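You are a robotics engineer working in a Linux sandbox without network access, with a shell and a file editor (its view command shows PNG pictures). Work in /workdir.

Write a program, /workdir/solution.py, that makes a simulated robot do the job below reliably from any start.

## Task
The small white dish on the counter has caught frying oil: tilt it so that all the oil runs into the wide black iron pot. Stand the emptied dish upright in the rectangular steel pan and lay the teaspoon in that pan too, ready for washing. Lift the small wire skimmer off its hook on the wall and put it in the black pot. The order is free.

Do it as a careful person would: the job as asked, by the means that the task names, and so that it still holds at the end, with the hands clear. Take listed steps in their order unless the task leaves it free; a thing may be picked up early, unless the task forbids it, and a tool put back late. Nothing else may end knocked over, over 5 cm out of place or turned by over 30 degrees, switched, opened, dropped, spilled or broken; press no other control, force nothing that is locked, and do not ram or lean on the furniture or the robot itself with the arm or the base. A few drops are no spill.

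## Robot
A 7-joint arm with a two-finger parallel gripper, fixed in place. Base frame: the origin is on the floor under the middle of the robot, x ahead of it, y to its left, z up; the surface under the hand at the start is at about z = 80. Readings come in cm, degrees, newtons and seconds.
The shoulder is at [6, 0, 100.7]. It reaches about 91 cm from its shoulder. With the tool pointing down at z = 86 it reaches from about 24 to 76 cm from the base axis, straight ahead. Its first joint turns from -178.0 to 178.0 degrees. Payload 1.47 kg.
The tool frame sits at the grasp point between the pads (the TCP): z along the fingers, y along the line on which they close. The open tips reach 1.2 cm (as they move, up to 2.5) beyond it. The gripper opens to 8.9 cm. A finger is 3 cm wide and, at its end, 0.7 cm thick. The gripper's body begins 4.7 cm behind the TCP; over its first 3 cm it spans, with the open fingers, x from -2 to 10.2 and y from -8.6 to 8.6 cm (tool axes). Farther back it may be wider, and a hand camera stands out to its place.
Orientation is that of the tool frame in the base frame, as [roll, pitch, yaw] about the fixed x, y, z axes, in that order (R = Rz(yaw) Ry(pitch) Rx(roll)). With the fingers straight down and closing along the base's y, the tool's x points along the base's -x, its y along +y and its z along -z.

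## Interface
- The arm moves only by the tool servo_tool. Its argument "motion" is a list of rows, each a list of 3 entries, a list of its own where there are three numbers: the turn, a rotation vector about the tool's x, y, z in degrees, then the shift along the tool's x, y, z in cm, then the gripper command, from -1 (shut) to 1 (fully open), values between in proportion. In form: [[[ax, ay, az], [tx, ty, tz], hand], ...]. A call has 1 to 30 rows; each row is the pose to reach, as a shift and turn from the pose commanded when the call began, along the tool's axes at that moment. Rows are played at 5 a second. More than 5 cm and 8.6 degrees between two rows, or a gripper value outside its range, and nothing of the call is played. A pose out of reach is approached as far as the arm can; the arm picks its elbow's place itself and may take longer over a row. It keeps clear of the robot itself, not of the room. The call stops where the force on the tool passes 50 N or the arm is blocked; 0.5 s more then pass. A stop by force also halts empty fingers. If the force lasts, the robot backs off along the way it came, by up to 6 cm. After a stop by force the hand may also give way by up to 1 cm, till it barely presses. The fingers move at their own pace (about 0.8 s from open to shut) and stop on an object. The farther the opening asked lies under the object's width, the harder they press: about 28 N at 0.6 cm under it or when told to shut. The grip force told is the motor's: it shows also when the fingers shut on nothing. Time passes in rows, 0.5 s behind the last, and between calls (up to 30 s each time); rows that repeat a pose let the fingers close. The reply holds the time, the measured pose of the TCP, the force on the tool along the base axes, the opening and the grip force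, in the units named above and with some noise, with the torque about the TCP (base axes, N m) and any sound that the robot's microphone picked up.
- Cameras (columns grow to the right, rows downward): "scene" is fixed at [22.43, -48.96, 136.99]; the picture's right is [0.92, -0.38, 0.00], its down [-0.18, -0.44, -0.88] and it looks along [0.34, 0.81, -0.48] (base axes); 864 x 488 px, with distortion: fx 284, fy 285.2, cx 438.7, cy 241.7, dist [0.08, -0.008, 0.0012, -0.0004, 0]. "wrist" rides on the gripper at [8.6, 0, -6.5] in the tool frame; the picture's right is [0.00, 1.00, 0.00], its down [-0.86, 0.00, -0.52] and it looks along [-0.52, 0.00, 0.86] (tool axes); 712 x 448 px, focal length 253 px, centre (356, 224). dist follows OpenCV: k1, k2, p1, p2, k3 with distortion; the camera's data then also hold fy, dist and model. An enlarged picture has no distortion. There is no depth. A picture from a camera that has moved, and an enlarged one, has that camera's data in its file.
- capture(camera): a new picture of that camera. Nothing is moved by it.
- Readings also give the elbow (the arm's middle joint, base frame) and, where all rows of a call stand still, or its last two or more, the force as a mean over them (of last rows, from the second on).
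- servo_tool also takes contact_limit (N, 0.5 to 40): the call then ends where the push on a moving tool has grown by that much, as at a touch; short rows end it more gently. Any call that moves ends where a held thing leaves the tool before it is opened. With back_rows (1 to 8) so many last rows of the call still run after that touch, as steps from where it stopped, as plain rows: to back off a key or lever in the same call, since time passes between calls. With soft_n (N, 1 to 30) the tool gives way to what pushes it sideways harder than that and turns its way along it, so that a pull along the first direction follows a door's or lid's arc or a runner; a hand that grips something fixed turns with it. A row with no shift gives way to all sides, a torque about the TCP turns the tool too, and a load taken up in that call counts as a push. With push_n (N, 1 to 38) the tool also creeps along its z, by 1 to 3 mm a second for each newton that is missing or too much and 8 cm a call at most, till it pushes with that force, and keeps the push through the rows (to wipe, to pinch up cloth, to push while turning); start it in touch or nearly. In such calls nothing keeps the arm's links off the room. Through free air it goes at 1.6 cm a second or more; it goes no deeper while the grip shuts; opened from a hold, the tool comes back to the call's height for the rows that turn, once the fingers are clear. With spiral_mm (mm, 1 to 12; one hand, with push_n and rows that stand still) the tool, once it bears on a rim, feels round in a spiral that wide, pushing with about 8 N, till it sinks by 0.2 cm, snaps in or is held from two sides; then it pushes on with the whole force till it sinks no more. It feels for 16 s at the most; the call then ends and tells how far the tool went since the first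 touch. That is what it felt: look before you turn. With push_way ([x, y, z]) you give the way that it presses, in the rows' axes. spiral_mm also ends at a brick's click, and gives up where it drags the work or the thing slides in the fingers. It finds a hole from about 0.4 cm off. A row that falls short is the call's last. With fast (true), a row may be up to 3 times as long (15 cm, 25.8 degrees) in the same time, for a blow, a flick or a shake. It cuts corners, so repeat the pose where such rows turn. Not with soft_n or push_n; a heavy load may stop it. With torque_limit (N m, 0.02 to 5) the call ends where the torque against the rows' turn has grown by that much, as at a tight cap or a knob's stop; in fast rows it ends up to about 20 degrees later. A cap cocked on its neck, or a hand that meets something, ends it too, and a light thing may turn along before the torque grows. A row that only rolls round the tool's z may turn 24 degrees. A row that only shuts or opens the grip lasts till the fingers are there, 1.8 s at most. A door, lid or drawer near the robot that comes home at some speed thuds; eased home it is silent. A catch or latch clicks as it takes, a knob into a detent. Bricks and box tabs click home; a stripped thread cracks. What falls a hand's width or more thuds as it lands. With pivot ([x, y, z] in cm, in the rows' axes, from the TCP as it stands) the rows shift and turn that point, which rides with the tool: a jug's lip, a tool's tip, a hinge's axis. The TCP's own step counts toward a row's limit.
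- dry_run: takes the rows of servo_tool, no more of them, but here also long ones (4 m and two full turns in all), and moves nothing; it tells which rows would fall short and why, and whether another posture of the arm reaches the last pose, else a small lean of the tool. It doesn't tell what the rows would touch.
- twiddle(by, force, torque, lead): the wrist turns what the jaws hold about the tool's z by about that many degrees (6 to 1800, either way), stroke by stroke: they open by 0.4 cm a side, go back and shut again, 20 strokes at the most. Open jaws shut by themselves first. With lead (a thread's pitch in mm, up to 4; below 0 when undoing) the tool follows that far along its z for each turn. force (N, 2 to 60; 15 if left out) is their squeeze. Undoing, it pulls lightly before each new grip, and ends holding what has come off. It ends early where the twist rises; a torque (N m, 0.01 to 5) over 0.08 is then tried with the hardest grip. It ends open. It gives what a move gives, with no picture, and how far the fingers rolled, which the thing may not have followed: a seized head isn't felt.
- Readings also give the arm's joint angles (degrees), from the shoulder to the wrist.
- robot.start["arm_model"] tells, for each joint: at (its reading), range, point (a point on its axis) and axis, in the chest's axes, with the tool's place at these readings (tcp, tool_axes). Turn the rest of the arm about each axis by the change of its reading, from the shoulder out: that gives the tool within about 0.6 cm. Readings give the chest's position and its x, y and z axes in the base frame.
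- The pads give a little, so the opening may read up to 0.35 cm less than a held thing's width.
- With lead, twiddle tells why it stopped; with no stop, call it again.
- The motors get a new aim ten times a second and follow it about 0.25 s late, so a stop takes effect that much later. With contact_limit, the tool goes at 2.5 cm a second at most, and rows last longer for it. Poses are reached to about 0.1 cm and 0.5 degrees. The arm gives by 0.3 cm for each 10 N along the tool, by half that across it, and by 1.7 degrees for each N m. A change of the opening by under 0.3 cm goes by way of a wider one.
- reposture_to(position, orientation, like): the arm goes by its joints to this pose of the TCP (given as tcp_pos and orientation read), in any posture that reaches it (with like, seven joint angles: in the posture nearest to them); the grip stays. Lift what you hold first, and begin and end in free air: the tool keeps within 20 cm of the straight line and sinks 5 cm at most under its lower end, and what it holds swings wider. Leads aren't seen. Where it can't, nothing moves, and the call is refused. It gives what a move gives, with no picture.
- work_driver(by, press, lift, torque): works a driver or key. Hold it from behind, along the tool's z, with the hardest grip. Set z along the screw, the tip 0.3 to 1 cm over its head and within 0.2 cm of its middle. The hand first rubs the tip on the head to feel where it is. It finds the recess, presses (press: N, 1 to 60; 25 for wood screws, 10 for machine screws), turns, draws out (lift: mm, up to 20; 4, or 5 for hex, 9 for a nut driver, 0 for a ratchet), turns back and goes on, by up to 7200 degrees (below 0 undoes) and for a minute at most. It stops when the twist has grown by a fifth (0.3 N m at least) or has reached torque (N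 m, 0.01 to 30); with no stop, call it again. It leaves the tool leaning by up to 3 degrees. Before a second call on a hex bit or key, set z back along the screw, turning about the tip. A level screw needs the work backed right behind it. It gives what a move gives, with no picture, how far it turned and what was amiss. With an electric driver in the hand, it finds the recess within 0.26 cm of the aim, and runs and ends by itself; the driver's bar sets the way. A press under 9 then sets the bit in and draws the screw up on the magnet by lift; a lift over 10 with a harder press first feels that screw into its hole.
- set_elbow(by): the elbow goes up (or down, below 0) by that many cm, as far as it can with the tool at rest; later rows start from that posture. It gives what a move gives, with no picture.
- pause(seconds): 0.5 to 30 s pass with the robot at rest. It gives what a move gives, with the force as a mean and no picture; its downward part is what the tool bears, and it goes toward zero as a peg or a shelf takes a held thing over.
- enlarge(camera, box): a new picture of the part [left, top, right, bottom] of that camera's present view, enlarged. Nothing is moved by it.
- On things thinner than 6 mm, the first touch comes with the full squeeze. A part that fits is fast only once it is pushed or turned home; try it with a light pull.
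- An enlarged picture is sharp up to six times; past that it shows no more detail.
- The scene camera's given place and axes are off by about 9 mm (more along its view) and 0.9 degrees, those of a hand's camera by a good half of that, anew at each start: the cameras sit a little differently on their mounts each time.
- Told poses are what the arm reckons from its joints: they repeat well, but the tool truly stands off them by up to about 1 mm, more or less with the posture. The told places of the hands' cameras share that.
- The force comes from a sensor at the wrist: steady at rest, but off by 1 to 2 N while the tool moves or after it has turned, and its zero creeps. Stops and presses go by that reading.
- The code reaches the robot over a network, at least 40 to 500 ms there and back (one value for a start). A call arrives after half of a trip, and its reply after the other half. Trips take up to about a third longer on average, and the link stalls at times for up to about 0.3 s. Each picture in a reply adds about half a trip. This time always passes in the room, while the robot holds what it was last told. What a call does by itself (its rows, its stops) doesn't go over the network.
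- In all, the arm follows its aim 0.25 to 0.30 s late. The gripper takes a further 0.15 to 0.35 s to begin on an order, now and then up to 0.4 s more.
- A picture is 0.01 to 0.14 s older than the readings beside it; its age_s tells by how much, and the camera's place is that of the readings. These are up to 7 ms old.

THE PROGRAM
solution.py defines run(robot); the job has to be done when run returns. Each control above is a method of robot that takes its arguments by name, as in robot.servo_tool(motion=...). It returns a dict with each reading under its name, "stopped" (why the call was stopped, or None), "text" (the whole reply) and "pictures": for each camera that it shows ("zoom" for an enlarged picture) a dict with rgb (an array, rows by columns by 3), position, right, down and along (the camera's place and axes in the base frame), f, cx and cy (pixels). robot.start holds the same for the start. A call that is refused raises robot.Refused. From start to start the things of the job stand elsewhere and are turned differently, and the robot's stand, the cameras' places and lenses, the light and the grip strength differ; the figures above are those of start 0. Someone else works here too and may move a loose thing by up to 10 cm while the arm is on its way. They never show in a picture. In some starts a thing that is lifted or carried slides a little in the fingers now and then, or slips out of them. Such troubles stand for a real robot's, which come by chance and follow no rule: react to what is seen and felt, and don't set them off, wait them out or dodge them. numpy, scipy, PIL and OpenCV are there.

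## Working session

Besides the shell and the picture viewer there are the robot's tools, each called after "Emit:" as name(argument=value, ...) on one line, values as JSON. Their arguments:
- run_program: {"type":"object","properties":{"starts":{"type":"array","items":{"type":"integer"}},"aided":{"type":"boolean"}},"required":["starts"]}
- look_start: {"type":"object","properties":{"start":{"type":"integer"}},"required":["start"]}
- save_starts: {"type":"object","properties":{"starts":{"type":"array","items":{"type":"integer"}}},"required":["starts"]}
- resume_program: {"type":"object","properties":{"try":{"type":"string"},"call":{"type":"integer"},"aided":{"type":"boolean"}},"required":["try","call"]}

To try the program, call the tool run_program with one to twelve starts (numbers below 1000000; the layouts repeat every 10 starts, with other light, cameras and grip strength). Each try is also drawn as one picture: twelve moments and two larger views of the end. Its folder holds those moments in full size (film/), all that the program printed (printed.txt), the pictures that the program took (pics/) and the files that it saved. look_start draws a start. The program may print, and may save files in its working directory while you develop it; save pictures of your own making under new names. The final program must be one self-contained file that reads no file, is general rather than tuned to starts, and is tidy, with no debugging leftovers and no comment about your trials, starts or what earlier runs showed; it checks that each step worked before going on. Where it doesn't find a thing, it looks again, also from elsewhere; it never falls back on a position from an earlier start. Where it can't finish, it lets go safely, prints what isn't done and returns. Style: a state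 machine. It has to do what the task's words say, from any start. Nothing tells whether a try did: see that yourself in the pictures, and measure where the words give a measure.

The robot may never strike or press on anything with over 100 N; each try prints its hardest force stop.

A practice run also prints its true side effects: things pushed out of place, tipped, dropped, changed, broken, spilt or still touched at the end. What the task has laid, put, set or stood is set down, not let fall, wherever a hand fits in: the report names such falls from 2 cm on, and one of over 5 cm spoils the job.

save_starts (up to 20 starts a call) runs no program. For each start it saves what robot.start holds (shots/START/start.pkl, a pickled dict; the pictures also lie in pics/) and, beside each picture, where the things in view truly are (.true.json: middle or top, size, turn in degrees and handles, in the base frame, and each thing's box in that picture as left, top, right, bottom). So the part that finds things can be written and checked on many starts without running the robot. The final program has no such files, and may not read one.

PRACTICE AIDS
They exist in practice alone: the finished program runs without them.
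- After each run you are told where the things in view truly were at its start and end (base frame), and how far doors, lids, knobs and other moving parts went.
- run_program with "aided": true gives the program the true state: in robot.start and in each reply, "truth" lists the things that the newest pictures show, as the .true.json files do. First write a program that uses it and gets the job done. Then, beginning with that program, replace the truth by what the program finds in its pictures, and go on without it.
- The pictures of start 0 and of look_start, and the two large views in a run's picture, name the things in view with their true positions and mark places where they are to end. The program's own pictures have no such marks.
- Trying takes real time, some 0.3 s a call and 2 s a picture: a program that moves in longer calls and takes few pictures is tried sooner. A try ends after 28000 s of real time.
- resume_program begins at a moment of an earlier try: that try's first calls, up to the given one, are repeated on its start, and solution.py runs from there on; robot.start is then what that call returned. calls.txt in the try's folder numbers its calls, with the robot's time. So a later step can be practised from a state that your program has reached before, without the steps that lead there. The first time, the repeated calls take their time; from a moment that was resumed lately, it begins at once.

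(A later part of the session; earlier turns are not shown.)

```bash
cd /workdir; cat dev/p6_job.py; cat dev/dbg.py; cat dev/lg.sh
```

```text
# ---------------------------------------------------------------- the job

class State(enum.Enum):
    """Each state is carried out by the method of Job that has its name."""

    SURVEY = enum.auto()
    CHOOSE = enum.auto()
    PICK_DISH = enum.auto()
    POUR = enum.auto()
    PLACE_DISH = enum.auto()
    PICK_SPOON = enum.auto()
    PLACE_SPOON = enum.auto()
    PICK_SKIMMER = enum.auto()
    UNHOOK_SKIMMER = enum.auto()
    PLACE_SKIMMER = enum.auto()
    INSPECT = enum.auto()
    RECOVER = enum.auto()
    PUT_ASIDE = enum.auto()
    FINISH = enum.auto()
    DONE = enum.auto()


DESTINATIONS = {"dish": "pan", "spoon": "pan", "skimmer": "pot"}
PICK_STATES = {"dish": State.PICK_DISH, "spoon": State.PICK_SPOON, "skimmer": State.PICK_SKIMMER}
TRIES = 6

# Places of the camera from the shoulder, with the hand's heading and lean. They differ widely in
# their turn, which is what gauging the camera needs, and together they cover the counter.
OVERVIEWS = [((34, -8, 27), -75, 35), ((36, -3, 33), -25, 65), ((36, 4, 27), 25, 60), ((32, 9, 32), 75, 35),
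             ((26, 12, 25), 40, 40), ((36, 0, 23), 0, 30)]


class Job:
    def __init__(self, robot):
        self.robot = robot
        self.arm, self.room = Arm(robot), Room()
        self.planner, self.eyes = Planner(self.arm, self.room), Eyes(self.arm, self.room)
        self.overviews = [self.eyes.view_of(robot.start)]
        self.subject = "survey"
        self.failures = collections.Counter()
        self.failed_state = None
        self.way_out = []
        self.hints = {}
        self.poured = False
        self.inspected = False

    def run(self):
        state = State.SURVEY
        while state is not State.DONE and self.failures.total() < 5 * TRIES:
            try:
                state = getattr(self, state.name.lower())()
            except (StepFailed, self.robot.Refused) as trouble:
                print(f"{state.name}: {trouble}")
                if isinstance(trouble, Slipped):
                    self.hints[trouble.name] = at_height(self.arm.pose, self.room.floor_under(self.arm.pose[:3]))
                if state is not State.RECOVER:
                    self.failed_state = state
                self.failures[self.subject] += 1
                state = State.RECOVER
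        if self.arm.held:
            self.let_go()
        missing = [f"the {name} was not seen in the {vessel}" for name, vessel in DESTINATIONS.items()
                   if not self.room.holds(vessel, name)] + ([] if self.poured else ["the oil is not poured"])
        print("Not done: " + "; ".join(missing) if missing else "The job is done.")

    # ------------------------------------------------------------ states

    def survey(self):
        """Looks the counter over, gauges the camera, and finds the furniture and the things."""
        fresh = self.look_around((0, 30, -30)[self.failures["survey"] % 3])
        self.overviews = self.eyes.calibrate(self.overviews + fresh)
        self.eyes.find_kitchen(self.overviews)
        self.eyes.find_timer(self.overviews)
        for name in ("pot", "pan", "dish", "spoon"):
            self.eyes.accept(name, *self.eyes.search(name, self.overviews[-len(fresh):]))
        return State.CHOOSE

    def choose(self):
        for name, vessel in DESTINATIONS.items():
            done = self.room.holds(vessel, name) and (name != "dish" or self.poured)
            if not done and self.failures[name] < TRIES:
                self.subject, self.inspected = name, False
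                return PICK_STATES[name]
        self.subject = "end"
        return State.FINISH if self.inspected else State.INSPECT

    def pick_dish(self):
        """Takes the dish across its rim, from outside, so that the fingers stay out of the oil."""
        dish = self.look_at("dish")
        middle, skin, options = dish[:3] + (DISH_HEIGHT - 0.3) * UP, hand_skin(FULL_OPENING), []
        for (lean, cost), turn in itertools.product(((30, 0), (42, 0.1), (18, 0.3), (-20, 0.4), (-28, 0.4)), range(-170, 171, 10)):
            grasp = make_pose(middle, azimuth(middle) + turn, lean)
            entry = shifted(grasp, -2.5 * np.sign(lean) * direction(grasp[3]))
            options += self.planner.descents(cost, [shifted(entry, 4 * UP), entry, grasp], skin, ["dish"], enough=2)
        outer, above, entry, grasp = self.approach("take the dish", options, skin, ["dish"])
        for pose in (entry, grasp):
            self.check_unmoved("dish")
            if self.arm.feel(shifted(pose, self.room.places["dish"][:3] - dish[:3])):
                raise StepFailed("the fingers met something beside the dish")
        self.check_unmoved("dish")
        self.arm.grip("dish", make_pose(self.room.places["dish"][:3], grasp[3]), 7.9, 8.7)
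        del self.room.places["dish"]
        self.arm.move(shifted(self.arm.pose, 2 * UP), above, outer, speed=6)
        self.way_out = []
        return State.PLACE_DISH if self.poured else State.POUR

    def pour(self):
        """Tilts the dish slowly about its lip, low over the middle of the pot, and lets it drain."""
        pot = self.look_at("pot")
        self.eyes.regauge_load()
        level = -self.arm.held_pose[4]
        side = np.sign(level)
        lip = from_pose(self.arm.held_pose, [side * DISH_RADIUS, 0, DISH_HEIGHT])
        skin, options = self.arm.skin, []
        for turn, height, most in itertools.product(range(-165, 166, 15), (9, 11, 13, 15), (105, 90)):
            heading = azimuth(pot) + turn
            target = pot[:3] + height * UP - 2 * side * direction(heading)
            route = [pose_putting(lip, target + max(2 - tilt / 22, 0) * UP, heading, level - side * tilt)
                     for tilt in range(0, most + 1, 15)]
            clear = self.room.clearance(route, skin)
            if clear > 1.5:
                strain = self.planner.strain(route[0]) + self.planner.strain(route[-1])
                options.append((height / 10 - most / 30 + strain - min(clear, 3) / 5, [shifted(route[0], 4 * UP), *route]))
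        outer, *route = self.approach("pour", options)
        self.check_unmoved("pot")
        self.way_out = [route[0], outer]
        self.arm.move(*route[1:], turn_rate=18)
        self.arm.wait(6)
        self.arm.move(*route[::-1], outer)
        self.way_out = []
        view = self.eyes.regauge_load()
        if self.eyes.sees_oil(view, composed(self.arm.pose, self.arm.held_pose)):
            raise StepFailed("there is still oil in the dish")
        self.poured = True
        return State.PLACE_DISH

    def place_dish(self):
        """Stands the dish at one end of the pan, which leaves room for the spoon."""
        pan = self.look_at("pan")
        self.eyes.regauge_load()
        targets = []
        for along, heading, tilt in itertools.product((-6.4, -5.2, 5.2, 6.4), range(0, 360, 10), (0, -7, 7)):
            target = make_pose(from_pose(pan, [along, 0, VESSEL_FLOOR]), heading, tilt)
            on_spoon = self.room.clearance([target], BODIES["dish"], ["pan"]) < 0
            targets.append((abs(tilt) / 10 - 0.4 * abs(along) + 3 * on_spoon, target))
        return self.set_down(targets, "pan")

    def pick_spoon(self):
        self.look_at("spoon")
        self.pick_up_lying("spoon", along=0.3, least=0.45, most=0.9)
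        return State.PLACE_SPOON

    def place_spoon(self):
        """Lays the spoon where it is farthest from the pan's walls and from the dish."""
        pan = self.look_at("pan")
        self.eyes.regauge_load()
        spots = np.array(list(itertools.product(np.arange(-4, 4.1, 0.5), np.arange(-3, 3.1, 0.5), [VESSEL_FLOOR])))
        floor, targets = PAN_HALF - 2.7, []
        dish = to_pose(pan, self.room.places["dish"][:3])[:2] if self.room.holds("pan", "dish") else (6.4, 0)
        for turn in range(0, 360, 6):
            points = (from_pose(make_pose(np.zeros(3), turn), BODIES["spoon"]) + spots[:, None])[..., :2]
            margins = np.minimum(-box_distance(points, -floor, floor), np.linalg.norm(points - dish, axis=2) - DISH_RADIUS).min(axis=1)
            targets += [(-min(margins[index], 1.2), make_pose(from_pose(pan, spots[index]), pan[3] + turn))
                        for index in np.argsort(-margins)[:5] if margins[index] > -0.5]
        return self.set_down(targets, "pan")

    def pick_skimmer(self):
        if is_hanging(self.look_at("skimmer")):
            return State.UNHOOK_SKIMMER
        self.pick_up_lying("skimmer", along=1.5, least=0.5, most=1.1)
        return State.PLACE_SKIMMER

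    def unhook_skimmer(self):
        """Takes the rod just above the basket, lifts the loop over the hook's tip and draws it off."""
        arm, skimmer = self.arm, self.room.places["skimmer"]
        heading, skin = azimuth(skimmer), hand_skin(4.4)
        self.go_home(heading)
        lift, pull = 1.8 * UP, -4.5 * self.room.to_wall
        options = []
        for lean in (90, 98, 106):
            grasp = pose_putting(-UP, skimmer[:3] + UP, heading, lean)
            shifts = -19 * direction(heading), -7 * direction(heading), 0, lift, lift + pull
            options.append((lean / 100, [shifted(grasp, shift) for shift in shifts]))
        far, near, grasp, _, _ = self.approach("take the skimmer", options, skin, ["skimmer"])
        self.check_unmoved("skimmer")
        grasp = shifted(grasp, self.room.places["skimmer"][:3] - skimmer[:3])
        arm.set_opening(4.4)
        if arm.feel(grasp, force=5):
            raise StepFailed("the fingers met something beside the skimmer")
        arm.grip("skimmer", self.room.places["skimmer"], 0.5, 1.1)
        del self.room.places["skimmer"]
        for more in (0, 0.5, 1):
            arm.feel(shifted(grasp, lift + more * UP), force=5)
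            if not arm.feel(shifted(arm.pose, pull), force=4):
                break
        else:
            arm.feel(shifted(grasp, lift), force=5)
            arm.feel(grasp, force=5)
            arm.set_opening(4.4)
            raise StepFailed("the skimmer does not come off its hook")
        arm.move(make_pose(far[:3] - 4 * UP, heading, 45))
        self.way_out = []
        return State.PLACE_SKIMMER

    def place_skimmer(self):
        """Lays the skimmer across the inside of the pot, where its ends meet the sloping wall."""
        pot = self.look_at("pot")
        self.eyes.regauge_load()
        targets = [(0, make_pose(pot[:3] + 0.4 * direction(heading) + 4.5 * UP, heading, 5)) for heading in range(0, 360, 15)]
        return self.set_down(targets, "pot")

    def inspect(self):
        """A last look at all that should be done by now."""
        self.inspected = True
        for name, vessel in DESTINATIONS.items():
            if self.room.holds(vessel, name):
                self.look_at(name)
            if name == "dish" and self.room.holds(vessel, name):
                self.poured &= not self.eyes.sees_oil(self.eyes.capture(), self.room.places[name])
        return State.CHOOSE

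    def recover(self):
        """Backs out into free air and takes a fresh posture."""
        self.back_out()
        if self.room.kitchen is None:
            return State.SURVEY if self.failures["survey"] < 3 else State.DONE
        if self.arm.held:
            return self.failed_state if self.failures[self.subject] < TRIES else State.PUT_ASIDE
        self.arm.set_opening(FULL_OPENING)
        self.go_home(azimuth(self.arm.pose))
        return State.CHOOSE

    def put_aside(self):
        """Gives the held thing up and sets it down on a free part of the counter."""
        targets = []
        for x, y, turn in itertools.product(range(-26, -5, 4), range(-24, 33, 4), range(0, 360, 45)):
            target = make_pose(from_pose(self.room.kitchen, [x, y, 0]), turn)
            clear = self.room.clearance([shifted(target, 2 * UP)], BODIES[self.arm.held])
            if clear > 1 and self.room.floor_under(target[:3]) == COUNTER_Z:
                targets.append((gap(target, self.arm.pose) / 50 - min(clear, 3), target))
        return self.set_down(targets, None)

    def finish(self):
        self.go_home(self.room.kitchen[3])
        return State.DONE

    # ------------------------------------------------------------ moving

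    def travel(self, *route):
        if self.arm.held == "dish" and not self.poured:
            self.arm.move(*route, speed=10, turn_rate=25)
        else:
            self.arm.move(*route)

    def go_home(self, heading):
        self.travel(*self.planner.way_to(home_pose(heading), self.arm.skin))
        self.arm.take_home_posture(heading)

    def approach(self, purpose, options, skin=None, ignore=()):
        """Chooses a route, goes as far as its second pose, and returns the route."""
        way, route = self.planner.choose(purpose, options, skin, ignore)
        self.way_out = [route[1], route[0]]
        self.travel(*way, route[1])
        return route

    def back_out(self):
        way, self.way_out = self.way_out, []
        self.arm.move(*[pose for pose in way if gap(pose, way[-1]) <= gap(self.arm.pose, way[-1])], speed=6)

    def let_go(self):
        """The last resort: lowers the held thing on to what is below, and takes the hand away."""
        start = self.arm.pose
        with contextlib.suppress(StepFailed, self.robot.Refused):
            self.arm.feel(at_height(start, COUNTER_Z))
            self.arm.set_opening(FULL_OPENING)
            self.arm.move(start, speed=6)

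    # ------------------------------------------------------------ looking

    def look_around(self, heading):
        if self.room.kitchen is None:
            self.arm.take_home_posture(heading)
        else:
            self.go_home(heading)
        views = []
        for place, turn, lean in OVERVIEWS:
            self.arm.move(pose_putting(CAMERA_IN_HAND, from_pose(make_pose(SHOULDER, heading), place), heading + turn, lean))
            views.append(self.eyes.capture())
        return views

    def view_from_above(self, target, distance, earlier):
        """A view of the target, clear of fingers and load, from another side than the earlier views."""
        arm, skin, options = self.arm, self.arm.skin, []
        leans = [-arm.held_pose[4]] if arm.held == "dish" else [15, 25, 40]
        for lean, turn in itertools.product(leans, range(-165, 166, 15)):
            heading = azimuth(target) + turn
            ray = -axes_of(make_pose(target[:3], heading, lean - 11))[:, 2]
            camera = target[:3] - distance * ray
            pose = pose_putting(CAMERA_IN_HAND, camera, heading, lean)
            glare = max(-ray @ self.room.to_wall, 0)
            sight = to_pose(self.room.kitchen, np.linspace(target[:3], camera, 20))
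            hidden = max(4 - box_distance(sight, *FIXTURES["shelf"]).min(), 0)
            repeated = sum(max(1 - gap(camera, view.origin) / 12, 0) for view in earlier)
            if self.room.clearance([pose], skin) > 2.5:
                cost = self.planner.strain(pose) + abs(heading - arm.pose[3]) / 300 + lean / 200
                options.append((cost + 2 * glare + hidden / 2 + 3 * repeated, [pose]))
        self.travel(*self.planner.choose("get a view", options)[0])
        return self.eyes.capture()

    def view_of_wall(self, sideways):
        heading = self.room.kitchen[3]
        reach = to_pose(make_pose(SHOULDER, heading), from_pose(self.room.kitchen, [SHELF_DEPTH, 0, 0]))[0]
        camera = from_pose(make_pose(SHOULDER, heading), [reach - 38, sideways, 36])
        options = [(lean / 100, [pose_putting(CAMERA_IN_HAND, camera, azimuth(camera), lean)]) for lean in (100, 110)]
        self.travel(*self.planner.choose("see the wall", options)[0])
        return self.eyes.capture()

    def look_at(self, name):
        """Finds the thing afresh and returns its place: first near where it should be, then everywhere."""
        eyes, places = self.eyes, self.room.places
        near = self.hints.pop(name, places.get(name))
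        views = []
        while near is not None and not is_hanging(near) and len(views) < 3:
            views.append(self.view_from_above(near, 38 if name in ("pot", "pan", "skimmer") else 29, views))
            if eyes.review(views[-1]).get(name) or eyes.accept(name, *eyes.search(name, views, near)):
                return places[name]
        places.pop(name, None)
        if name == "skimmer":
            self.go_home(self.room.kitchen[3])
            for sideways in (0, 10, -10):
                if eyes.accept(name, *eyes.search_wall([self.view_of_wall(sideways)])):
                    return places[name]
        for x, y in ((-20, -12), (-22, 22), (4, 14), (2, -14)):
            views.append(self.view_from_above(from_pose(self.room.kitchen, [x, y, 0]), 42, []))
            eyes.review(views[-1])
        if not eyes.accept(name, *eyes.search(name, views[-4:])):
            raise StepFailed(f"the {name} is nowhere to be seen")
        return places[name]

    def check_unmoved(self, name):
        """Looks from where the hand is, and fails if the thing is gone or anything has been moved."""
        before = dict(self.room.places)
        found = self.eyes.review(self.eyes.capture())
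        if not found.get(name, True):
            raise StepFailed(f"the {name} is not where it was")
        for other in found:
            if gap(self.room.places[other], before[other]) > (1 if other == name else 2):
                raise StepFailed(f"the {other} has moved")

    # ------------------------------------------------------------ taking and leaving

    def pick_up_lying(self, name, along, least, most):
        """Takes a thing by its handle, that far from its middle, with the finger tips just off the surface."""
        arm, opening = self.arm, 3.0

        def grasp_with(turn, lean):
            place = self.room.places[name]
            spot = from_pose(place, [along, 0, 0])
            spot[2] = max(self.room.floor_under(spot), spot[2] - 1.5)
            lowest = np.array([-1.5 * np.sign(lean), 0, -tip_reach(opening)])
            return untwisted(pose_putting(lowest, spot - np.sign(lean) * direction(place[3] + turn), place[3] + turn, lean))

        skin, options = hand_skin(opening), []
        for turn, lean in itertools.product((0, 180), (0, 20, -20, 40)):
            grasp = grasp_with(turn, lean)
            options += self.planner.descents(abs(lean) / 40, [shifted(grasp, 5 * UP), grasp], skin, [name], enough=1.4)
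        arm.set_opening(opening)
        grasp = self.approach(f"take the {name}", options, skin, [name])[-1]
        turn, lean = grasp[3] - self.room.places[name][3], grasp[4]
        for height in (2, 0.6):
            self.check_unmoved(name)
            if arm.feel(shifted(grasp_with(turn, lean), height * UP)):
                raise StepFailed(f"the fingers met something above the {name}")
        self.check_unmoved(name)
        if arm.feel(shifted(arm.pose, -1.2 * UP), speed=1, force=2.5):
            arm.move(shifted(arm.pose, 0.2 * UP))
        arm.grip(name, self.room.places[name], least, most)
        del self.room.places[name]
        self.back_out()

    def set_down(self, targets, vessel):
        """Lowers the held thing at the best of the (cost, pose) targets till it touches, and lets go."""
        arm, name = self.arm, self.arm.held
        opening = min(arm.width + 1.4, FULL_OPENING)
        skin, options = hand_skin(opening), []
        for cost, target in targets:
            pose = arm.pose_setting(target)
            options += self.planner.descents(cost, [shifted(pose, 6.5 * UP), pose], skin, (), enough=1.2)
        pose = self.approach(f"set the {name} down", options, skin)[-1]
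        self.check_unmoved(vessel)
        if arm.feel(shifted(pose, 1.8 * UP)):
            raise StepFailed(f"the {name} met something before it was down")
        self.check_unmoved(vessel)
        if not arm.feel(shifted(pose, -2 * UP), speed=1.2, force=2.5):
            raise StepFailed(f"nothing bears the {name}")
        self.hints[name] = composed(arm.pose, arm.held_pose)
        arm.set_opening(opening)
        self.back_out()
        arm.set_opening(FULL_OPENING)
        self.look_at(name)
        if vessel and not self.room.holds(vessel, name):
            raise StepFailed(f"the {name} has not come to rest in the {vessel}")
        return State.CHOOSE


def run(robot):
    Job(robot).run()


# ---- development logging
import pickle,time,sys as _sys
np.set_printoptions(precision=2,suppress=True,linewidth=200)
NAMES={'dip dish':'dish','iron pot':'pot','steel pan':'pan','teaspoon':'spoon','small skimmer':'skimmer','skimmer':'big','kitchen timer':'timer'}
_out=open('log.txt','w'); _print=print
def print(*a,show=True):
    _print(*a,file=_out,flush=True)
    if show: _print(*a)
def log(*a): print(*a,show=False)
class Log:
    def __init__(s,robot): s.r=robot; s.start=robot.start; s.Refused=robot.Refused; s.n=0; s.prev={}; s.truth=robot.start.get('truth') or []; s.job=None; s.rel=None; s.t=0
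    def __getattr__(s,name):
        def call(**kw):
            r=getattr(s.r,name)(**kw); s.n+=1; s.t=r.get('time_s',s.t); held=s.job.arm.held
            if name=='dry_run' and 'would fall short' in r: log('  #',s.n,'DRY',r['text'][:150].replace('\n',' '))
            if r.get('stopped') or 'heard' in r['text']: log('  #',s.n,name,str(r.get('stopped'))[:40],r.get('tcp_pos'),r.get('gripper_width'),r.get('contact_force'),[l for l in r['text'].split('\n') if 'heard' in l])
            if not held: s.rel=None
            if r.get('truth'):
                s.truth=r['truth']
                for t in r['truth']:
                    n=NAMES.get(t['name'],t['name']); c=np.array(t['centre'])
                    if n==held and 'tcp_pos' in r:
                        R=Rotation.from_euler('xyz',r['orientation'],degrees=True).as_matrix(); rel=R.T@(c-r['tcp_pos'])*HAND_TO_TOOL
                        if s.rel is None or np.linalg.norm(rel-s.rel)>.25: log('  #',s.n,'in hand' if s.rel is None else 'SLID',n,rel,'tilt',t['tilt'],'at',c,'w',r['gripper_width'],'t',r['time_s']); s.rel=rel
                    elif n!=held and n in s.prev and np.linalg.norm(c-s.prev[n])>.25: log('  #',s.n,name,'MOVED',n,s.prev[n],c,t.get('yaw'),t.get('tilt'),'tcp',r.get('tcp_pos'),r.get('time_s'))
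                    s.prev[n]=c
            return r
        return call
def run(robot):
    T0=time.time(); R=Log(robot); shots=[]; cur=['']
    def wrap(cls,name,after=None,before=None):
        f=getattr(cls,name)
        def g(self,*a,**k):
            b=before(self,*a,**k) if before else None
            r=f(self,*a,**k)
            if after: after(self,r,b,*a,**k)
            return r
        setattr(cls,name,g)
    def enter(n):
        def f(self): cur[0]=n; log('==',n,'#',R.n,'t',R.t,'cpu %.0f'%time.process_time(),self.arm.joints.round())
        return f
    for st in State:
        if st is not State.DONE: wrap(Job,st.name.lower(),before=enter(st.name))
    def shot(self,v,b,*a,**k):
        w={k:x for k,x in v.picture.items() if k!='rgb'}; who=_sys._getframe(2).f_code.co_name
        shots.append(dict(tag=cur[0]+' '+who,n=R.n,pic=w,pose=self.arm.pose.copy(),opening=self.arm.width,places={k:x.copy() for k,x in self.room.places.items()},kitchen=self.room.kitchen,truth=R.truth,mount=self.mount,blockers=v.blockers,held=self.arm.held,held_pose=self.arm.held_pose)); pickle.dump(shots,open('shots.pkl','wb'))
        log('  pic #',R.n,who,self.arm.pose.round(1))
    wrap(Eyes,'capture',shot)
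    def err(name,pose):
        t=[t for t in R.truth if NAMES.get(t['name'])==name]
        return '' if not t or pose is None else 'err %s'%(pose[:2]-t[0]['centre'][:2])
    def acc(self,r,b,name,score,pose):
        who=_sys._getframe(2).f_code.co_name; log('     ',who,name,'%.2f'%score,'ok' if r else 'NO',None if pose is None else pose.round(1),err(name,pose))
    wrap(Eyes,'accept',acc)
    wrap(Eyes,'find_kitchen',lambda s,r,b,*a:log('      mount',s.mount,'kitchen',s.room.kitchen))
    wrap(Eyes,'regauge_load',lambda s,r,b:log('      regauge',b,'->',s.arm.held_pose if s.arm.held_pose is not b else 'same','centre',from_pose(s.arm.held_pose,{'dish':1.5,'spoon':.7,'skimmer':.3}[s.arm.held]*UP)),lambda s:s.arm.held_pose)
    wrap(Planner,'choose',lambda s,r,b,purpose,o,*a:log('  plan',purpose,len(o),r[1][-1].round(1),'z',r[0][1][2].round(1),'cpu %.1f'%(time.process_time()-b)),lambda *a:time.process_time())
    wrap(Arm,'grip',lambda s,r,b,*a:log('  grip',s.held,s.width,s.held_pose))
    R.job=Job(R); R.job.run()
    log('END t',R.t,'calls',R.n,'cpu %.0f wall %.0f'%(time.process_time(),time.time()-T0))
# usage: lg.sh run from-regex lines
awk "/$2/{f=1} f" runs/$1/log.txt | sed -E 's/ +/ /g; s/\[ /[/g; s/ \]/]/g; s/ 0\. 0\.\]/]/' | head -${3:-60} | cut -c1-190
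```

View /workdir/start0/pics/000_scene.png

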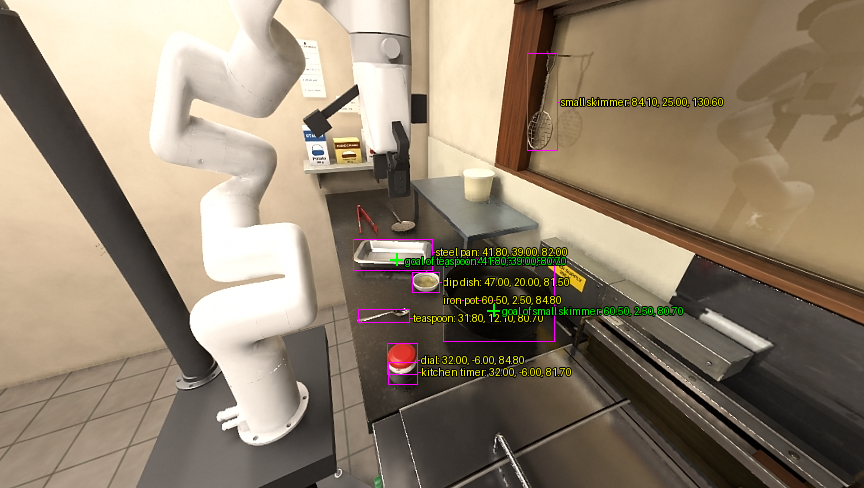

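```bash
cd /workdir; ls runs/008_start0; cat runs/008_start0/printed.txt; bash dev/lg.sh 008_start0 SURVEY 170; cat dev/sh.py
```

```text
calls.txt
film
film.png
log.txt
pics
printed.txt
shots.pkl
solution.py
PLACE_SKIMMER: the spoon has moved
The job is done.
== SURVEY # 0 t 0 cpu 1 [-90. -49. 33. 98. 29. 123. 129.]
 pic # 3 look_around [39.1 -4.7 117.5 -75. 35. 0.]
 pic # 5 look_around [44. -3.9 123.2 -25. 65. 0.]
 pic # 7 look_around [43.1 4.5 117.1 25. 60. 0.]
 pic # 9 look_around [37.1 5.7 122.5 75. 35. 0.]
 pic # 11 look_around [30.1 10.4 115.3 40. 40. 0.]
 pic # 13 look_around [37.8 0. 113.9 0. 30. 0.]
 mount [-0.52 -0.13 -0.46 -0.17 0.26 -0.18] kitchen [59.09 17.09 80. 0.08]
 survey pot 0.44 ok [60.6 2.6 80. 0.1] err [0.08 0.08]
 survey pan 0.45 ok [41.8 38.8 80. 155.4] err [0.01 -0.16]
 survey dish 0.54 ok [47. 20. 80. 0.1] err [-0. 0.]
 survey spoon 0.25 ok [31.9 12.1 80. 350.1] err [0.05 -0.01]
== CHOOSE # 13 t 23.9 cpu 15 [26. -57. -14. 141. -20. 67. 18.]
== PICK_DISH # 13 t 23.9 cpu 15 [26. -57. -14. 141. -20. 67. 18.]
 plan get a view 51 [38.3 20.6 100.5 -4. 15. 0.] z 100.5 cpu 0.1
 pic # 16 view_from_above [38.3 20.6 100.5 -4. 15. 0.]
 follow pan 0.75 ok [41.8 38.9 80. 155.4] err [-0. -0.06]
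 follow dish 1.10 ok [47. 20.1 80. 0.1] err [0. 0.07]
 follow spoon 0.57 ok [31.8 12.2 80. 350.1] err [-0.01 0.06]
 plan take the dish 66 [47. 20.1 82.7 -93.9 30. 0.] z 96.0 cpu 0.2
 # 18 servo_tool MOVED pot [60.5 2.5 84.8] [52.6 1.3 84.8] -4.0 0 tcp [47.15, 22.63, 86.71] 48.7
 pic # 19 check_unmoved [47.2 22.6 86.7 -93.9 30. 0.]
 follow dish 0.89 ok [47. 20.1 80. 0.1] err [-0.03 0.13]
 follow spoon 0.48 ok [31.8 12.3 80. 349.9] err [0.02 0.15]
 pic # 21 check_unmoved [47.1 22.6 82.7 -93.9 30. 0.]
 follow dish 0.88 ok [46.9 20.2 80. 0.1] err [-0.06 0.15]
 follow spoon 0.38 ok [31.8 12.1 80. 351.8] err [-0.03 0.04]
 pic # 23 check_unmoved [46.9 20.2 82.7 -93.9 30. 0.]
 follow dish 0.87 ok [46.9 20.1 80. 0.1] err [-0.06 0.14]
 follow spoon 0.45 ok [31.7 12.2 80. 349.7] err [-0.08 0.09]
 grip dish 8.35 [-1.34 0. -2.35 -0. -30. -0.]
 # 25 in hand dish [-0.5 0.14 -1.18] tilt 0 at [47.3 22.4 85.4] w 8.35 t 60.4
== POUR # 25 t 60.4 cpu 17 [23. 23. 18. 105. -28. 77. 148.]
 plan get a view 19 [55.5 18.4 106.1 -72.3 30. 0.] z 106.1 cpu 0.1
 pic # 28 view_from_above [55.5 18.4 106.1 -72.3 30. 0.]
 follow pot 0.45 ok [52.5 1.4 80. 0.1] err [-0.07 0.08]
 follow spoon 0.50 ok [31.8 12.2 80. 350.2] err [0.03 0.08]
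 pic # 29 regauge_load [55.5 18.4 106.1 -72.3 30. 0.]
 regauge [-1.34 0. -2.35 -0. -30. -0.] -> [-1.48 0. -2.63 -0. -29.12 -0.] centre [-0.75 0. -1.32]
 plan pour 150 [52.1 2.1 95.1 -58.3 -75.9 0.] z 97.0 cpu 0.3
 pic # 32 check_unmoved [49.2 6.7 93. -58.3 29.1 0.]
 follow pot 0.80 ok [52.5 1.4 80. 0.1] err [-0.06 0.06]
 pic # 37 regauge_load [49.2 6.7 97. -58.3 29.1 0.]
 regauge [-1.48 0. -2.63 -0. -29.12 -0.] -> same centre [-0.75 0. -1.32]
== PLACE_DISH # 37 t 93.0 cpu 20 [11. -10. 10. 132. -33. 57. 97.]
 plan get a view 22 [27.4 46.4 106.3 -27.6 29.1 0.] z 106.3 cpu 0.2
 pic # 40 view_from_above [27.4 46.4 106.3 -27.6 29.1 0.]
 follow pan 0.88 ok [41.8 39.1 80. 155.3] err [0.01 0.09]
 follow spoon 0.65 ok [31.9 12.2 80. 349.7] err [0.13 0.07]
 pic # 41 regauge_load [27.4 46.4 106.3 -27.6 29.1 0.]
 regauge [-1.48 0. -2.63 -0. -29.12 -0.] -> [-1.7 0. -2.84 -0. -27.87 -0.] centre [-0.99 0. -1.52]
 plan set the dish down 300 [46.7 37. 83.7 20. 27.9 -0.] z 96.0 cpu 0.1
 # 43 SLID dish [-0.4 -0.11 -1.16] tilt 2 at [46.9 36.9 89.] w 8.35 t 105.2
 pic # 44 check_unmoved [46.7 37. 90.2 20. 27.9 -0.]
 follow pan 0.74 ok [41.7 39.1 80. 155.3] err [-0.07 0.08]
 pic # 46 check_unmoved [46.7 37. 85.5 20. 27.9 -0.]
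 follow pan 0.65 ok [41.7 39.1 80. 155.3] err [-0.08 0.09]
 # 47 servo_tool stopped in row 12: the force on the tool [46.74, 36.96, 83.24] 8.35 [-0.3, -0.1, 0.7] []
 plan get a view 48 [38.9 32.9 100.5 27.3 15. 0.] z 100.5 cpu 0.1
 pic # 52 view_from_above [38.9 32.9 100.5 27.3 15. 0.]
 follow pan 0.74 ok [41.7 39. 80. 155.2] err [-0.06 0.04]
 look_at dish 0.43 ok [46.8 37. 80.4 0.1] err [-0.06 0.07]
== CHOOSE # 52 t 119.9 cpu 23 [21. -14. 24. 128. 1. 50. 18.]
== PICK_SPOON # 52 t 119.9 cpu 23 [21. -14. 24. 128. 1. 50. 18.]
 plan get a view 68 [29. 4. 100.5 70.2 15. 0.] z 100.5 cpu 0.1
 pic # 55 view_from_above [29. 4. 100.5 70.2 15. 0.]
 follow pot 0.78 ok [52.6 1.3 80. 0.1] err [-0. -0.01]
 follow spoon 0.56 ok [31.8 12.1 80. 350.3] err [0.03 0.]
 plan take the spoon 4 [32.1 12.1 82.4 170.3] z 96.0 cpu 0.2
 pic # 59 check_unmoved [32.1 12.1 87.4 170.3]
 follow dish 0.61 ok [46.7 36.9 80.4 0.1] err [-0.15 0.]
 follow spoon 0.66 ok [31.9 12.2 80. 350.4] err [0.14 0.08]
 pic # 61 check_unmoved [32.2 12.1 84.4 170.4]
 follow spoon 0.63 ok [31.9 12.2 80. 350.4] err [0.09 0.12]
 pic # 63 check_unmoved [32.2 12.2 83. 170.4]
 follow spoon 0.58 ok [31.9 12.2 80. 350.3] err [0.09 0.11]
 # 64 servo_tool stopped in row 6: the force on the tool [32.2, 12.26, 82.46] 3.0 [-0.5, -0.2, 0.7] []
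 grip spoon 0.65 [0.3 0.1 -2.66 179.87]
 # 67 in hand spoon [0.36 0.02 -1.98] tilt 4 at [31.8 12.1 85.5] w 0.65 t 145.6
== PLACE_SPOON # 67 t 145.6 cpu 24 [57. -34. -33. 159. -23. 52. -127.]
 plan get a view 63 [42.1 29.7 109.5 92.5 15. 0.] z 109.5 cpu 0.1
 pic # 70 view_from_above [42.1 29.7 109.5 92.5 15. 0.]
 follow pan 0.71 ok [41.7 39. 80. 155.3] err [-0.06 -0.]
 follow dish 0.81 ok [46.8 36.9 80.4 0.1] err [-0.11 0.03]
 pic # 71 regauge_load [42.1 29.7 109.5 92.5 15. 0.]
 regauge [0.3 0.1 -2.66 179.87] -> same centre [0.3 0.1 -1.96]
 plan set the spoon down 158 [37.8 40.5 83.1 11.4] z 96.0 cpu 0.2
 pic # 74 check_unmoved [37.8 40.5 89.6 11.4]
 follow pan 0.54 ok [41.9 39. 80. 155.6] err [0.06 0.05]
 follow dish 0.76 ok [46.9 37. 80.4 0.1] err [-0.04 0.1]
 pic # 76 check_unmoved [37.8 40.5 84.9 11.4]
 follow dish 0.83 ok [46.9 37. 80.4 0.1] err [0.03 0.1]
 # 77 servo_tool stopped in row 10: the force on the tool [37.89, 40.57, 83.01] 0.65 [-0.2, -0.1, 0.4] []
 # 77 SLID spoon [0.59 -0.09 -1.91] tilt 3 at [38.5 40.6 81.1] w 0.65 t 164.6
 plan get a view 63 [30.1 37.5 100.9 21.7 15. 0.] z 100.9 cpu 0.1
 pic # 83 view_from_above [30.1 37.5 100.9 21.7 15. 0.]
 follow pan 0.68 ok [41.8 39.1 80. 155.4] err [-0.03 0.07]
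 follow dish 0.91 ok [46.9 37. 80.4 0.1] err [-0.03 0.09]
 look_at spoon 0.32 ok [38.7 40.7 80.4 189.4] err [0.18 -0.04]
== CHOOSE # 83 t 173.9 cpu 27 [63. -15. -2. 129. -12. 54. 46.]
== PICK_SKIMMER # 83 t 173.9 cpu 27 [63. -15. -2. 129. -12. 54. 46.]
 plan see the wall 2 [55.1 0.1 129.3 0.1 100. 0.] z 129.3 cpu 0.1
 pic # 88 view_of_wall [55.1 0.1 129.3 0.1 100. 0.]
 look_at skimmer 0.36 ok [84.4 25.4 130.3 0.1 90. 0.] err [0.3 0.39]
== UNHOOK_SKIMMER # 88 t 185.8 cpu 28 [-1. -23. 1. 146. 0. -43. 0.]
 plan take the skimmer 3 [79. 25.1 133.1 17.9 90. 0.] z 131.3 cpu 0.2
 pic # 93 check_unmoved [76.8 22.9 131.3 17.9 90. 0.]
 follow skimmer 0.75 ok [84.3 25.2 130.6 0.1 90. 0.] err [0.24 0.24]
 grip skimmer 0.77 [-1. 0. -1. -0. 0. -17.86]
 # 97 in hand skimmer [-1.22 -0.16 -0.74] tilt 0 at [84.1 25. 132.2] w 0.77 t 206.9
== PLACE_SKIMMER # 99 t 212.2 cpu 28 [27. 1. -9. 86. 0. 48. 0.]
 plan get a view 59 [43.7 -1.4 109.5 16.6 15. 0.] z 109.5 cpu 0.2
 pic # 102 view_from_above [43.7 -1.4 109.5 16.6 15. 0.]
 follow pot 0.77 ok [52.5 1.4 80. 0.1] err [-0.11 0.09]
 follow pan 0.83 ok [41.8 38.9 80. 155.] err [0.01 -0.07]
 follow dish 0.73 ok [46.8 37. 80.4 0.1] err [-0.06 0.06]
 follow spoon 0.46 ok [38.6 40.7 80.4 189.2] err [0.07 -0.]
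 pic # 103 regauge_load [43.7 -1.4 109.5 16.6 15. 0.]
 regauge [-1. 0. -1. -0. 0. -17.86] -> same centre [-1. 0.09 -0.71]
 plan set the skimmer down 24 [53.8 1.1 85.5 -0. 5. 17.9] z 96.0 cpu 0.1
 pic # 106 check_unmoved [53.8 1.1 92. -0. 5. 17.9]
 follow pan 0.69 ok [41.8 39. 80. 154.9] err [0.05 -0.04]
 follow dish 0.75 ok [46.9 37.1 80.4 0.1] err [-0.04 0.18]
 follow spoon 0.26 ok [24.9 54. 80. 58.] err [-13.58 13.34]
PLACE_SKIMMER: the spoon has moved
== RECOVER # 106 t 221.2 cpu 30 [20. 3. -26. 124. 25. 53. -22.]
== PLACE_SKIMMER # 107 t 224.4 cpu 30 [20. 3. -26. 124. 25. 54. -22.]
 plan get a view 59 [43.2 1.1 109.5 1.7 15. 0.] z 109.5 cpu 0.1
 pic # 110 view_from_above [43.2 1.1 109.5 1.7 15. 0.]
 follow pot 0.76 ok [52.5 1.4 80. 0.1] err [-0.11 0.05]
 follow pan 0.81 ok [41.8 38.9 80. 155.2] err [0.01 -0.13]
 follow dish 0.71 ok [46.9 36.9 80.4 0.1] err [-0.04 0.02]
 follow spoon 0.28 ok [38.6 40.6 80.4 188.6] err [0.11 -0.05]
 pic # 111 regauge_load [43.2 1.1 109.5 1.7 15. 0.]
 regauge [-1. 0. -1. -0. 0. -17.86] -> [-1.31 0. -1.49 -0. -8.54 -17.86] centre [-1.27 0.09 -1.21]
 plan set the skimmer down 24 [53.8 0.8 86.2 -2.7 13.1 18.3] z 96.0 cpu 0.1
 pic # 114 check_unmoved [53.8 0.8 92.7 -2.7 13.1 18.3]
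 follow pot 0.59 ok [52.5 1.4 80. 0.1] err [-0.08 0.08]
 follow pan 0.67 ok [41.8 38.9 80. 155.] err [0.03 -0.06]
 follow dish 0.65 ok [46.9 37.1 80.4 0.1] err [-0.02 0.15]
 follow spoon 0.22 NO [24.7 51.5 80. 68.5] err [-13.76 10.84]
 follow spoon 0.21 NO [38.7 40.7 80.4 188.8] err [0.22 0.]
 pic # 116 check_unmoved [53.8 0.8 88. -2.7 13.1 18.3]
 follow pan 0.51 ok [41.9 38.9 80. 155.] err [0.09 -0.14]
 follow dish 0.44 ok [46.8 37. 80.4 0.1] err [-0.09 0.15]
 follow spoon 0.20 NO [43.3 34.1 80.4 180.2] err [4.78 -6.6]
 follow spoon 0.15 NO [38.4 40.9 80.4 192.9] err [-0.09 0.16]
 # 117 servo_tool stopped in row 7: the force on the tool [53.79, 0.81, 86.76] 0.77 [-0.2, 0.0, -0.9] []
 # 118 servo_tool MOVED skimmer [52.8 1. 85.9] [53.1 1.1 84.7] -91.0 83 tcp [53.81, 0.81, 86.79] 243.4
 plan get a view 65 [43.6 1.1 114.6 1.6 15. 0.] z 114.6 cpu 0.1
 pic # 123 view_from_above [43.6 1.1 114.6 1.6 15. 0.]
 follow pot 0.81 ok [52.5 1.4 80. 0.1] err [-0.1 0.07]
 follow pan 0.81 ok [41.8 38.9 80. 155.1] err [0.02 -0.11]
 follow dish 0.64 ok [46.9 36.9 80.4 0.1] err [0. 0.02]
 follow spoon 0.51 ok [38.7 40.6 80.4 188.9] err [0.21 -0.05]
 look_at skimmer 0.16 NO [40.1 -10.3 85.7 331.3 -4.6 0.] err [-12.99 -11.44]
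 plan get a view 65 [32.5 6.2 107.9 -13.4 40. 0.] z 107.9 cpu 0.1
 pic # 126 view_from_above [32.5 6.2 107.9 -13.4 40. 0.]
 follow pot 0.85 ok [52.6 1.3 80. 0.1] err [0.03 -0.03]
 follow pan 0.79 ok [41.8 38.8 80. 155.3] err [0.03 -0.2]
 follow dish 0.70 ok [46.9 36.8 80.4 0.1] err [-0.01 -0.06]
 follow spoon 0.36 ok [38.9 40.6 80.4 189.6] err [0.43 -0.11]
 look_at skimmer 0.39 ok [53.1 1.2 84.6 357.8 8.5 0.] err [-0.05 0.11]
== CHOOSE # 126 t 257.5 cpu 42 [14. -74. 12. 161. -11. 59. 36.]
== INSPECT # 126 t 257.5 cpu 42 [14. -74. 12. 161. -11. 59. 36.]
 plan get a view 51 [38.6 39.5 100.9 -18. 15. 0.] z 100.9 cpu 0.1
 pic # 129 view_from_above [38.6 39.5 100.9 -18. 15. 0.]
 follow pan 0.82 ok [41.8 39.1 80. 155.2] err [-0. 0.1]
 follow dish 0.86 ok [46.9 37. 80.4 0.1] err [-0.01 0.11]
 follow spoon 0.64 ok [38.5 40.8 80.4 190.4] err [0.04 0.05]
import sys,pickle,cv2,numpy as np,re,glob,os
sys.path.insert(0,'/workdir/dev')
from lib import show
def shots(d,pat=''):
    S=pickle.load(open(d+'/shots.pkl','rb')); fs=sorted(f for f in glob.glob(d+'/pics/*.png') if 'scene' not in f)[1:]
    for s,f in zip(S,fs):
        if re.search(pat,s['tag']+' #%d'%s['n']):
            s['pic']['rgb']=np.ascontiguousarray(cv2.imread(f)[...,::-1]); s['run']=d; s['label']=f"{d.rstrip('/').split('_')[-1][5:]} #{s['n']} {s['tag']}"; yield s
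if __name__=='__main__':
    if os.path.exists('/tmp/m.png'): os.remove('/tmp/m.png')
    pat=sys.argv[1]; sc=float(sys.argv[2]); nc=int(sys.argv[3]); ims=[]
    for d in sys.argv[4:]:
        for s in shots(d,pat):
            im=cv2.resize(s['pic']['rgb'],None,fx=sc,fy=sc,interpolation=cv2.INTER_AREA)
            cv2.putText(im,s['label'],(3,12),0,.42,(0,255,0)); ims.append(im)
    show(ims,nc)
```

```bash
cd /workdir; ls runs/007_start4; for r in runs/007_start{4,8,13,14} runs/008_start{2,3,9}; do echo $r; cat $r/log.txt $r/printed.txt 2>/dev/null | grep -iE "SLID|in hand" | sed -E 's/ +/ /g' | cut -c1-130 | awk '!s[$0]++' | head -14; done; grep -h "stopped in" runs/008_start0/calls.txt | head -3; sed -n 1,12p runs/008_start0/calls.txt | cut -c1-250
```

```text
calls.txt
film
film.png
pics
printed.txt
shots.pkl
solution.py
runs/007_start4
 # 21 in hand dish [-0.52 -0.01 1.09] tilt 0 at [ 44.7 10.7 101.8] w 8.37 t 35.4
 # 24 in hand dish [-0.52 -0.01 0.8 ] tilt 0 at [ 61.3 -13.7 102. ] w 8.37 t 42.0
 # 27 in hand dish [-0.73 0.04 0.94] tilt 90 at [ 61. -10.9 95.4] w 8.32 t 51.1
 # 29 in hand dish [-0.96 -0.01 1.22] tilt 7 at [ 61.3 -13.9 101.5] w 8.24 t 58.8
 # 35 in hand dish [-1.41 -0.1 1.94] tilt 12 at [38.6 33.6 86.2] w 8.24 t 69.3
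 # 39 in hand dish [-1.52 -0.17 2.39] tilt 0 at [38.8 33.7 81.9] w 8.88 t 74.1
 # 53 in hand spoon [0.69 0.05 2.29] tilt 0 at [30.2 2.9 87.7] w 0.65 t 95.5
 # 83 in hand skimmer [-1. 0.02 1.08] tilt 0 at [ 84.2 15. 132.4] w 0.76 t 143.2
 # 92 in hand skimmer [-0.8 0.01 1.32] tilt 82 at [61.1 -7.6 84.8] w 2.43 t 159.2
runs/007_start8
 # 21 in hand dish [-0.62 -0.06 1.02] tilt 0 at [ 44.6 15.5 101.8] w 8.32 t 38.4
 # 39 in hand dish [-0.82 -0.15 1.23] tilt 0 at [40.2 33.1 81.9] w 8.88 t 82.8
 # 53 in hand spoon [ 0.59 -0.03 2.25] tilt 1 at [31.5 9.8 87.7] w 0.64 t 107.4
 # 83 in hand skimmer [-1.03 -0.11 0.95] tilt 0 at [ 84. 20.1 132.4] w 0.77 t 159.8
 # 92 in hand skimmer [-1.06 -0.17 1.27] tilt 84 at [60.9 -2.4 84.5] w 2.43 t 177.5
runs/007_start13
 # 21 in hand dish [-0.65 -0.02 1.07] tilt 0 at [ 44.7 6. 101.8] w 8.4 t 37.6
 # 39 in hand dish [-0.8 0.06 1.33] tilt 0 at [42.8 24.5 81.9] w 8.88 t 79.7
 # 53 in hand spoon [0.18 0.01 2.48] tilt 1 at [28.4 -3.9 87.7] w 0.6 t 103.0
 # 59 in hand spoon [-0.24 -0. 2.47] tilt 6 at [33.3 24.5 86.7] w 0.6 t 111.1
 # 83 in hand skimmer [-1.03 -0.01 1.07] tilt 0 at [ 84.2 10. 132.3] w 0.75 t 152.2
runs/007_start14
 # 21 in hand dish [-0.57 0.03 1.19] tilt 1 at [ 44.7 10.7 101.7] w 8.25 t 36.8
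 # 32 in hand dish [-1.26 -0.07 1.71] tilt 12 at [ 35.1 14.7 104.2] w 8.25 t 65.6
 # 39 in hand dish [-1.31 -0.06 2.17] tilt 0 at [39.7 34.3 81.9] w 8.87 t 77.1
 # 53 in hand spoon [1.17 0.06 2.17] tilt 4 at [30.7 3. 87.7] w 0.59 t 99.5
 # 61 in hand spoon [1.43 0.08 2.04] tilt 6 at [32.4 28.7 81.7] w 0.59 t 111.1
 # 63 in hand spoon [1.66 0.05 2.46] tilt 5 at [32.4 28.8 81.1] w 1.8 t 113.5
 # 83 in hand skimmer [-1.07 0.11 1.07] tilt 0 at [ 84.2 14.9 132.3] w 0.77 t 149.8
 # 86 in hand skimmer [-1.31 0.04 0.96] tilt 77 at [ 60.6 -7.6 110.9] w 0.77 t 156.4
 # 92 in hand skimmer [-1.02 -0.04 2.41] tilt 84 at [61. -7.5 84.7] w 2.52 t 166.1
runs/008_start2
 # 34 in hand dish [-0.68 0.04 -1.1 ] tilt 0 at [27.7 9.8 85.4] w 8.25 t 61.5
 # 76 in hand spoon [-0.18 0.06 -2.04] tilt 1 at [28.1 21.7 85.3] w 0.68 t 134.9
 # 106 in hand skimmer [-1.14 0.03 -0.95] tilt 0 at [ 84.3 20. 132.3] w 0.77 t 185.4
runs/008_start3
 # 25 in hand dish [-0.42 0.01 -1.1 ] tilt 0 at [44.7 6.1 85.5] w 8.4 t 49.9
 # 27 SLID dish [ -7.77 2.98 -12.91] tilt 0 at [45.7 7.9 81.5] w 0.87 t 52.3
 # 42 in hand dish [-0.41 -0.01 -1.12] tilt 0 at [45.1 10.3 85.6] w 8.4 t 75.5
 # 84 in hand spoon [ 0.21 -0.06 -2.45] tilt 6 at [28.4 -3.7 85.4] w 0.6 t 151.8
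 # 120 in hand skimmer [-1.25 0.06 -0.43] tilt 1 at [ 83.8 10.1 132. ] w 0.75 t 215.8
runs/008_start9
 # 95 in hand spoon [-0.41 -0.05 -1.96] tilt 1 at [36.6 8.2 85.5] w 0.64 t 188.4
 # 125 in hand skimmer [-1.39 0.02 -0.74] tilt 0 at [ 84.2 15.1 132.2] w 0.76 t 237.8
 # 161 in hand spoon [-0.5 -0.06 -1.99] tilt 14 at [31.8 26.9 85.9] w 0.64 t 293.4
 # 171 SLID spoon [-0.59 -0.27 -1.8 ] tilt 86 at [32. 26.5 81.6] w 0.32 t 307.8
1 3.4 s reposture_to
2 7.1 s servo_tool
3 7.4 s capture
4 10.7 s servo_tool
5 11.0 s capture
6 14.1 s servo_tool
7 14.4 s capture
8 17.7 s servo_tool
9 18.1 s capture
10 20.7 s servo_tool
11 21.1 s capture
12 23.9 s servo_tool
```

```bash
cd /workdir; cat dev/data.py; cat dev/lib.py | head -40; grep -rh "stopped in row" runs/00[3-7]*/printed.txt runs/00[3-7]*/log.txt 2>/dev/null | awk '{print length($0) " " $0}' | sort -rn | head -3 | cut -c1-420
```

```text
import sys,pickle,cv2,numpy as np,re,glob,os,json
sys.path.insert(0,'/workdir/dev')
from sh import shots
RUNS=['runs/005_start0']+sorted(glob.glob('runs/006_*'))+sorted(glob.glob('runs/007_*'))
RUNS.sort(key=lambda d:int(d.split('start')[1]))
def startpic(d):
    p=json.load(open(d+'/pics/000_wrist.json')); p={k:(np.array(v) if isinstance(v,list) else v) for k,v in p.items()}
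    p['rgb']=np.ascontiguousarray(cv2.imread(d+'/pics/000_wrist.png')[...,::-1]); return p
import numpy as np, cv2, pickle, json
from scipy.spatial.transform import Rotation as Ro
np.set_printoptions(precision=2, suppress=True, linewidth=160)
def unit(v):
    v=np.asarray(v,float); return v/np.linalg.norm(v)
def frame(z, y):
    z=unit(z); y=np.asarray(y,float); y=unit(y-z*(y@z)); return np.column_stack([np.cross(y,z),y,z])
def rot(axis,deg): return Ro.from_rotvec(unit(axis)*np.radians(deg)).as_matrix()
DOWN=frame([0,0,-1],[0,1,0])
class Arm:
    def __init__(s,robot):
        s.r=robot; s.last=robot.start
        s.p=np.array(s.last['tcp_pos']); s.R=Ro.from_euler('xyz',s.last['orientation'],degrees=True).as_matrix(); s.g=1.0; s.n=0
    def meas(s):
        return np.array(s.last['tcp_pos']), Ro.from_euler('xyz',s.last['orientation'],degrees=True).as_matrix()
    def go(s,p=None,R=None,g=None,v=4.0,w=7.5,hold=0,**kw):
        p=s.p if p is None else np.asarray(p,float); R=s.R if R is None else R
        if g is not None: s.g=g
        rv=Ro.from_matrix(s.R.T@R).as_rotvec(degrees=True)
        n=max(1,int(np.ceil(max(np.linalg.norm(p-s.p)/v,np.linalg.norm(rv)/w))))
        poses=[(s.p+(p-s.p)*k/n, s.R@Ro.from_rotvec(rv*k/n,degrees=True).as_matrix()) for k in range(1,n+1)]+[(p,R)]*hold
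        for i in range(0,len(poses),30):
            ch=poses[i:i+30]
            rows=[[Ro.from_matrix(s.R.T@b).as_rotvec(degrees=True).tolist(),(s.R.T@(a-s.p)).tolist(),s.g] for a,b in ch]
            s.last=s.r.servo_tool(motion=rows,**kw)
            s.p,s.R=ch[-1]
            mp,mR=s.meas()
            if s.last['stopped'] or np.linalg.norm(mp-s.p)>0.5:
                print('STOP',s.last['text'].split('\n')[-1][:150],mp); s.p,s.R=mp,mR; break
        return s.last
    def save(s,name,rep=None):
        rep=rep or s.r.capture(camera='wrist')
        pickle.dump(rep,open(name+'.pkl','wb'))
        return rep
class Kin:
    def __init__(s,start):
        m=start['arm_model']; c=np.array(start['chest position'])
        s.q0=np.array(m['at']); s.lim=np.array(m['range']); s.pt=np.array(m['point'])+c; s.ax=np.array([unit(a) for a in m['axis']])
        s.tcp=np.array(m['tcp'])+c; s.R0=np.array(m['tool_axes']).T
    def fk(s,q):
174 STOP stopped in row 10: the force on the tool changed by as much as was asked; the commanded pose now lies on the row's line, as far along as the tool got [61.58  2.49 87.01]
167 STOP stopped in row 12: the force on the tool changed by as much as was asked; the commanded pose now lies on the row's line, as far along as the tool got time_s: 89.0
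167 STOP stopped in row 11: the force on the tool changed by as much as was asked; the commanded pose now lies on the row's line, as far along as the tool got time_s: 83.3
```

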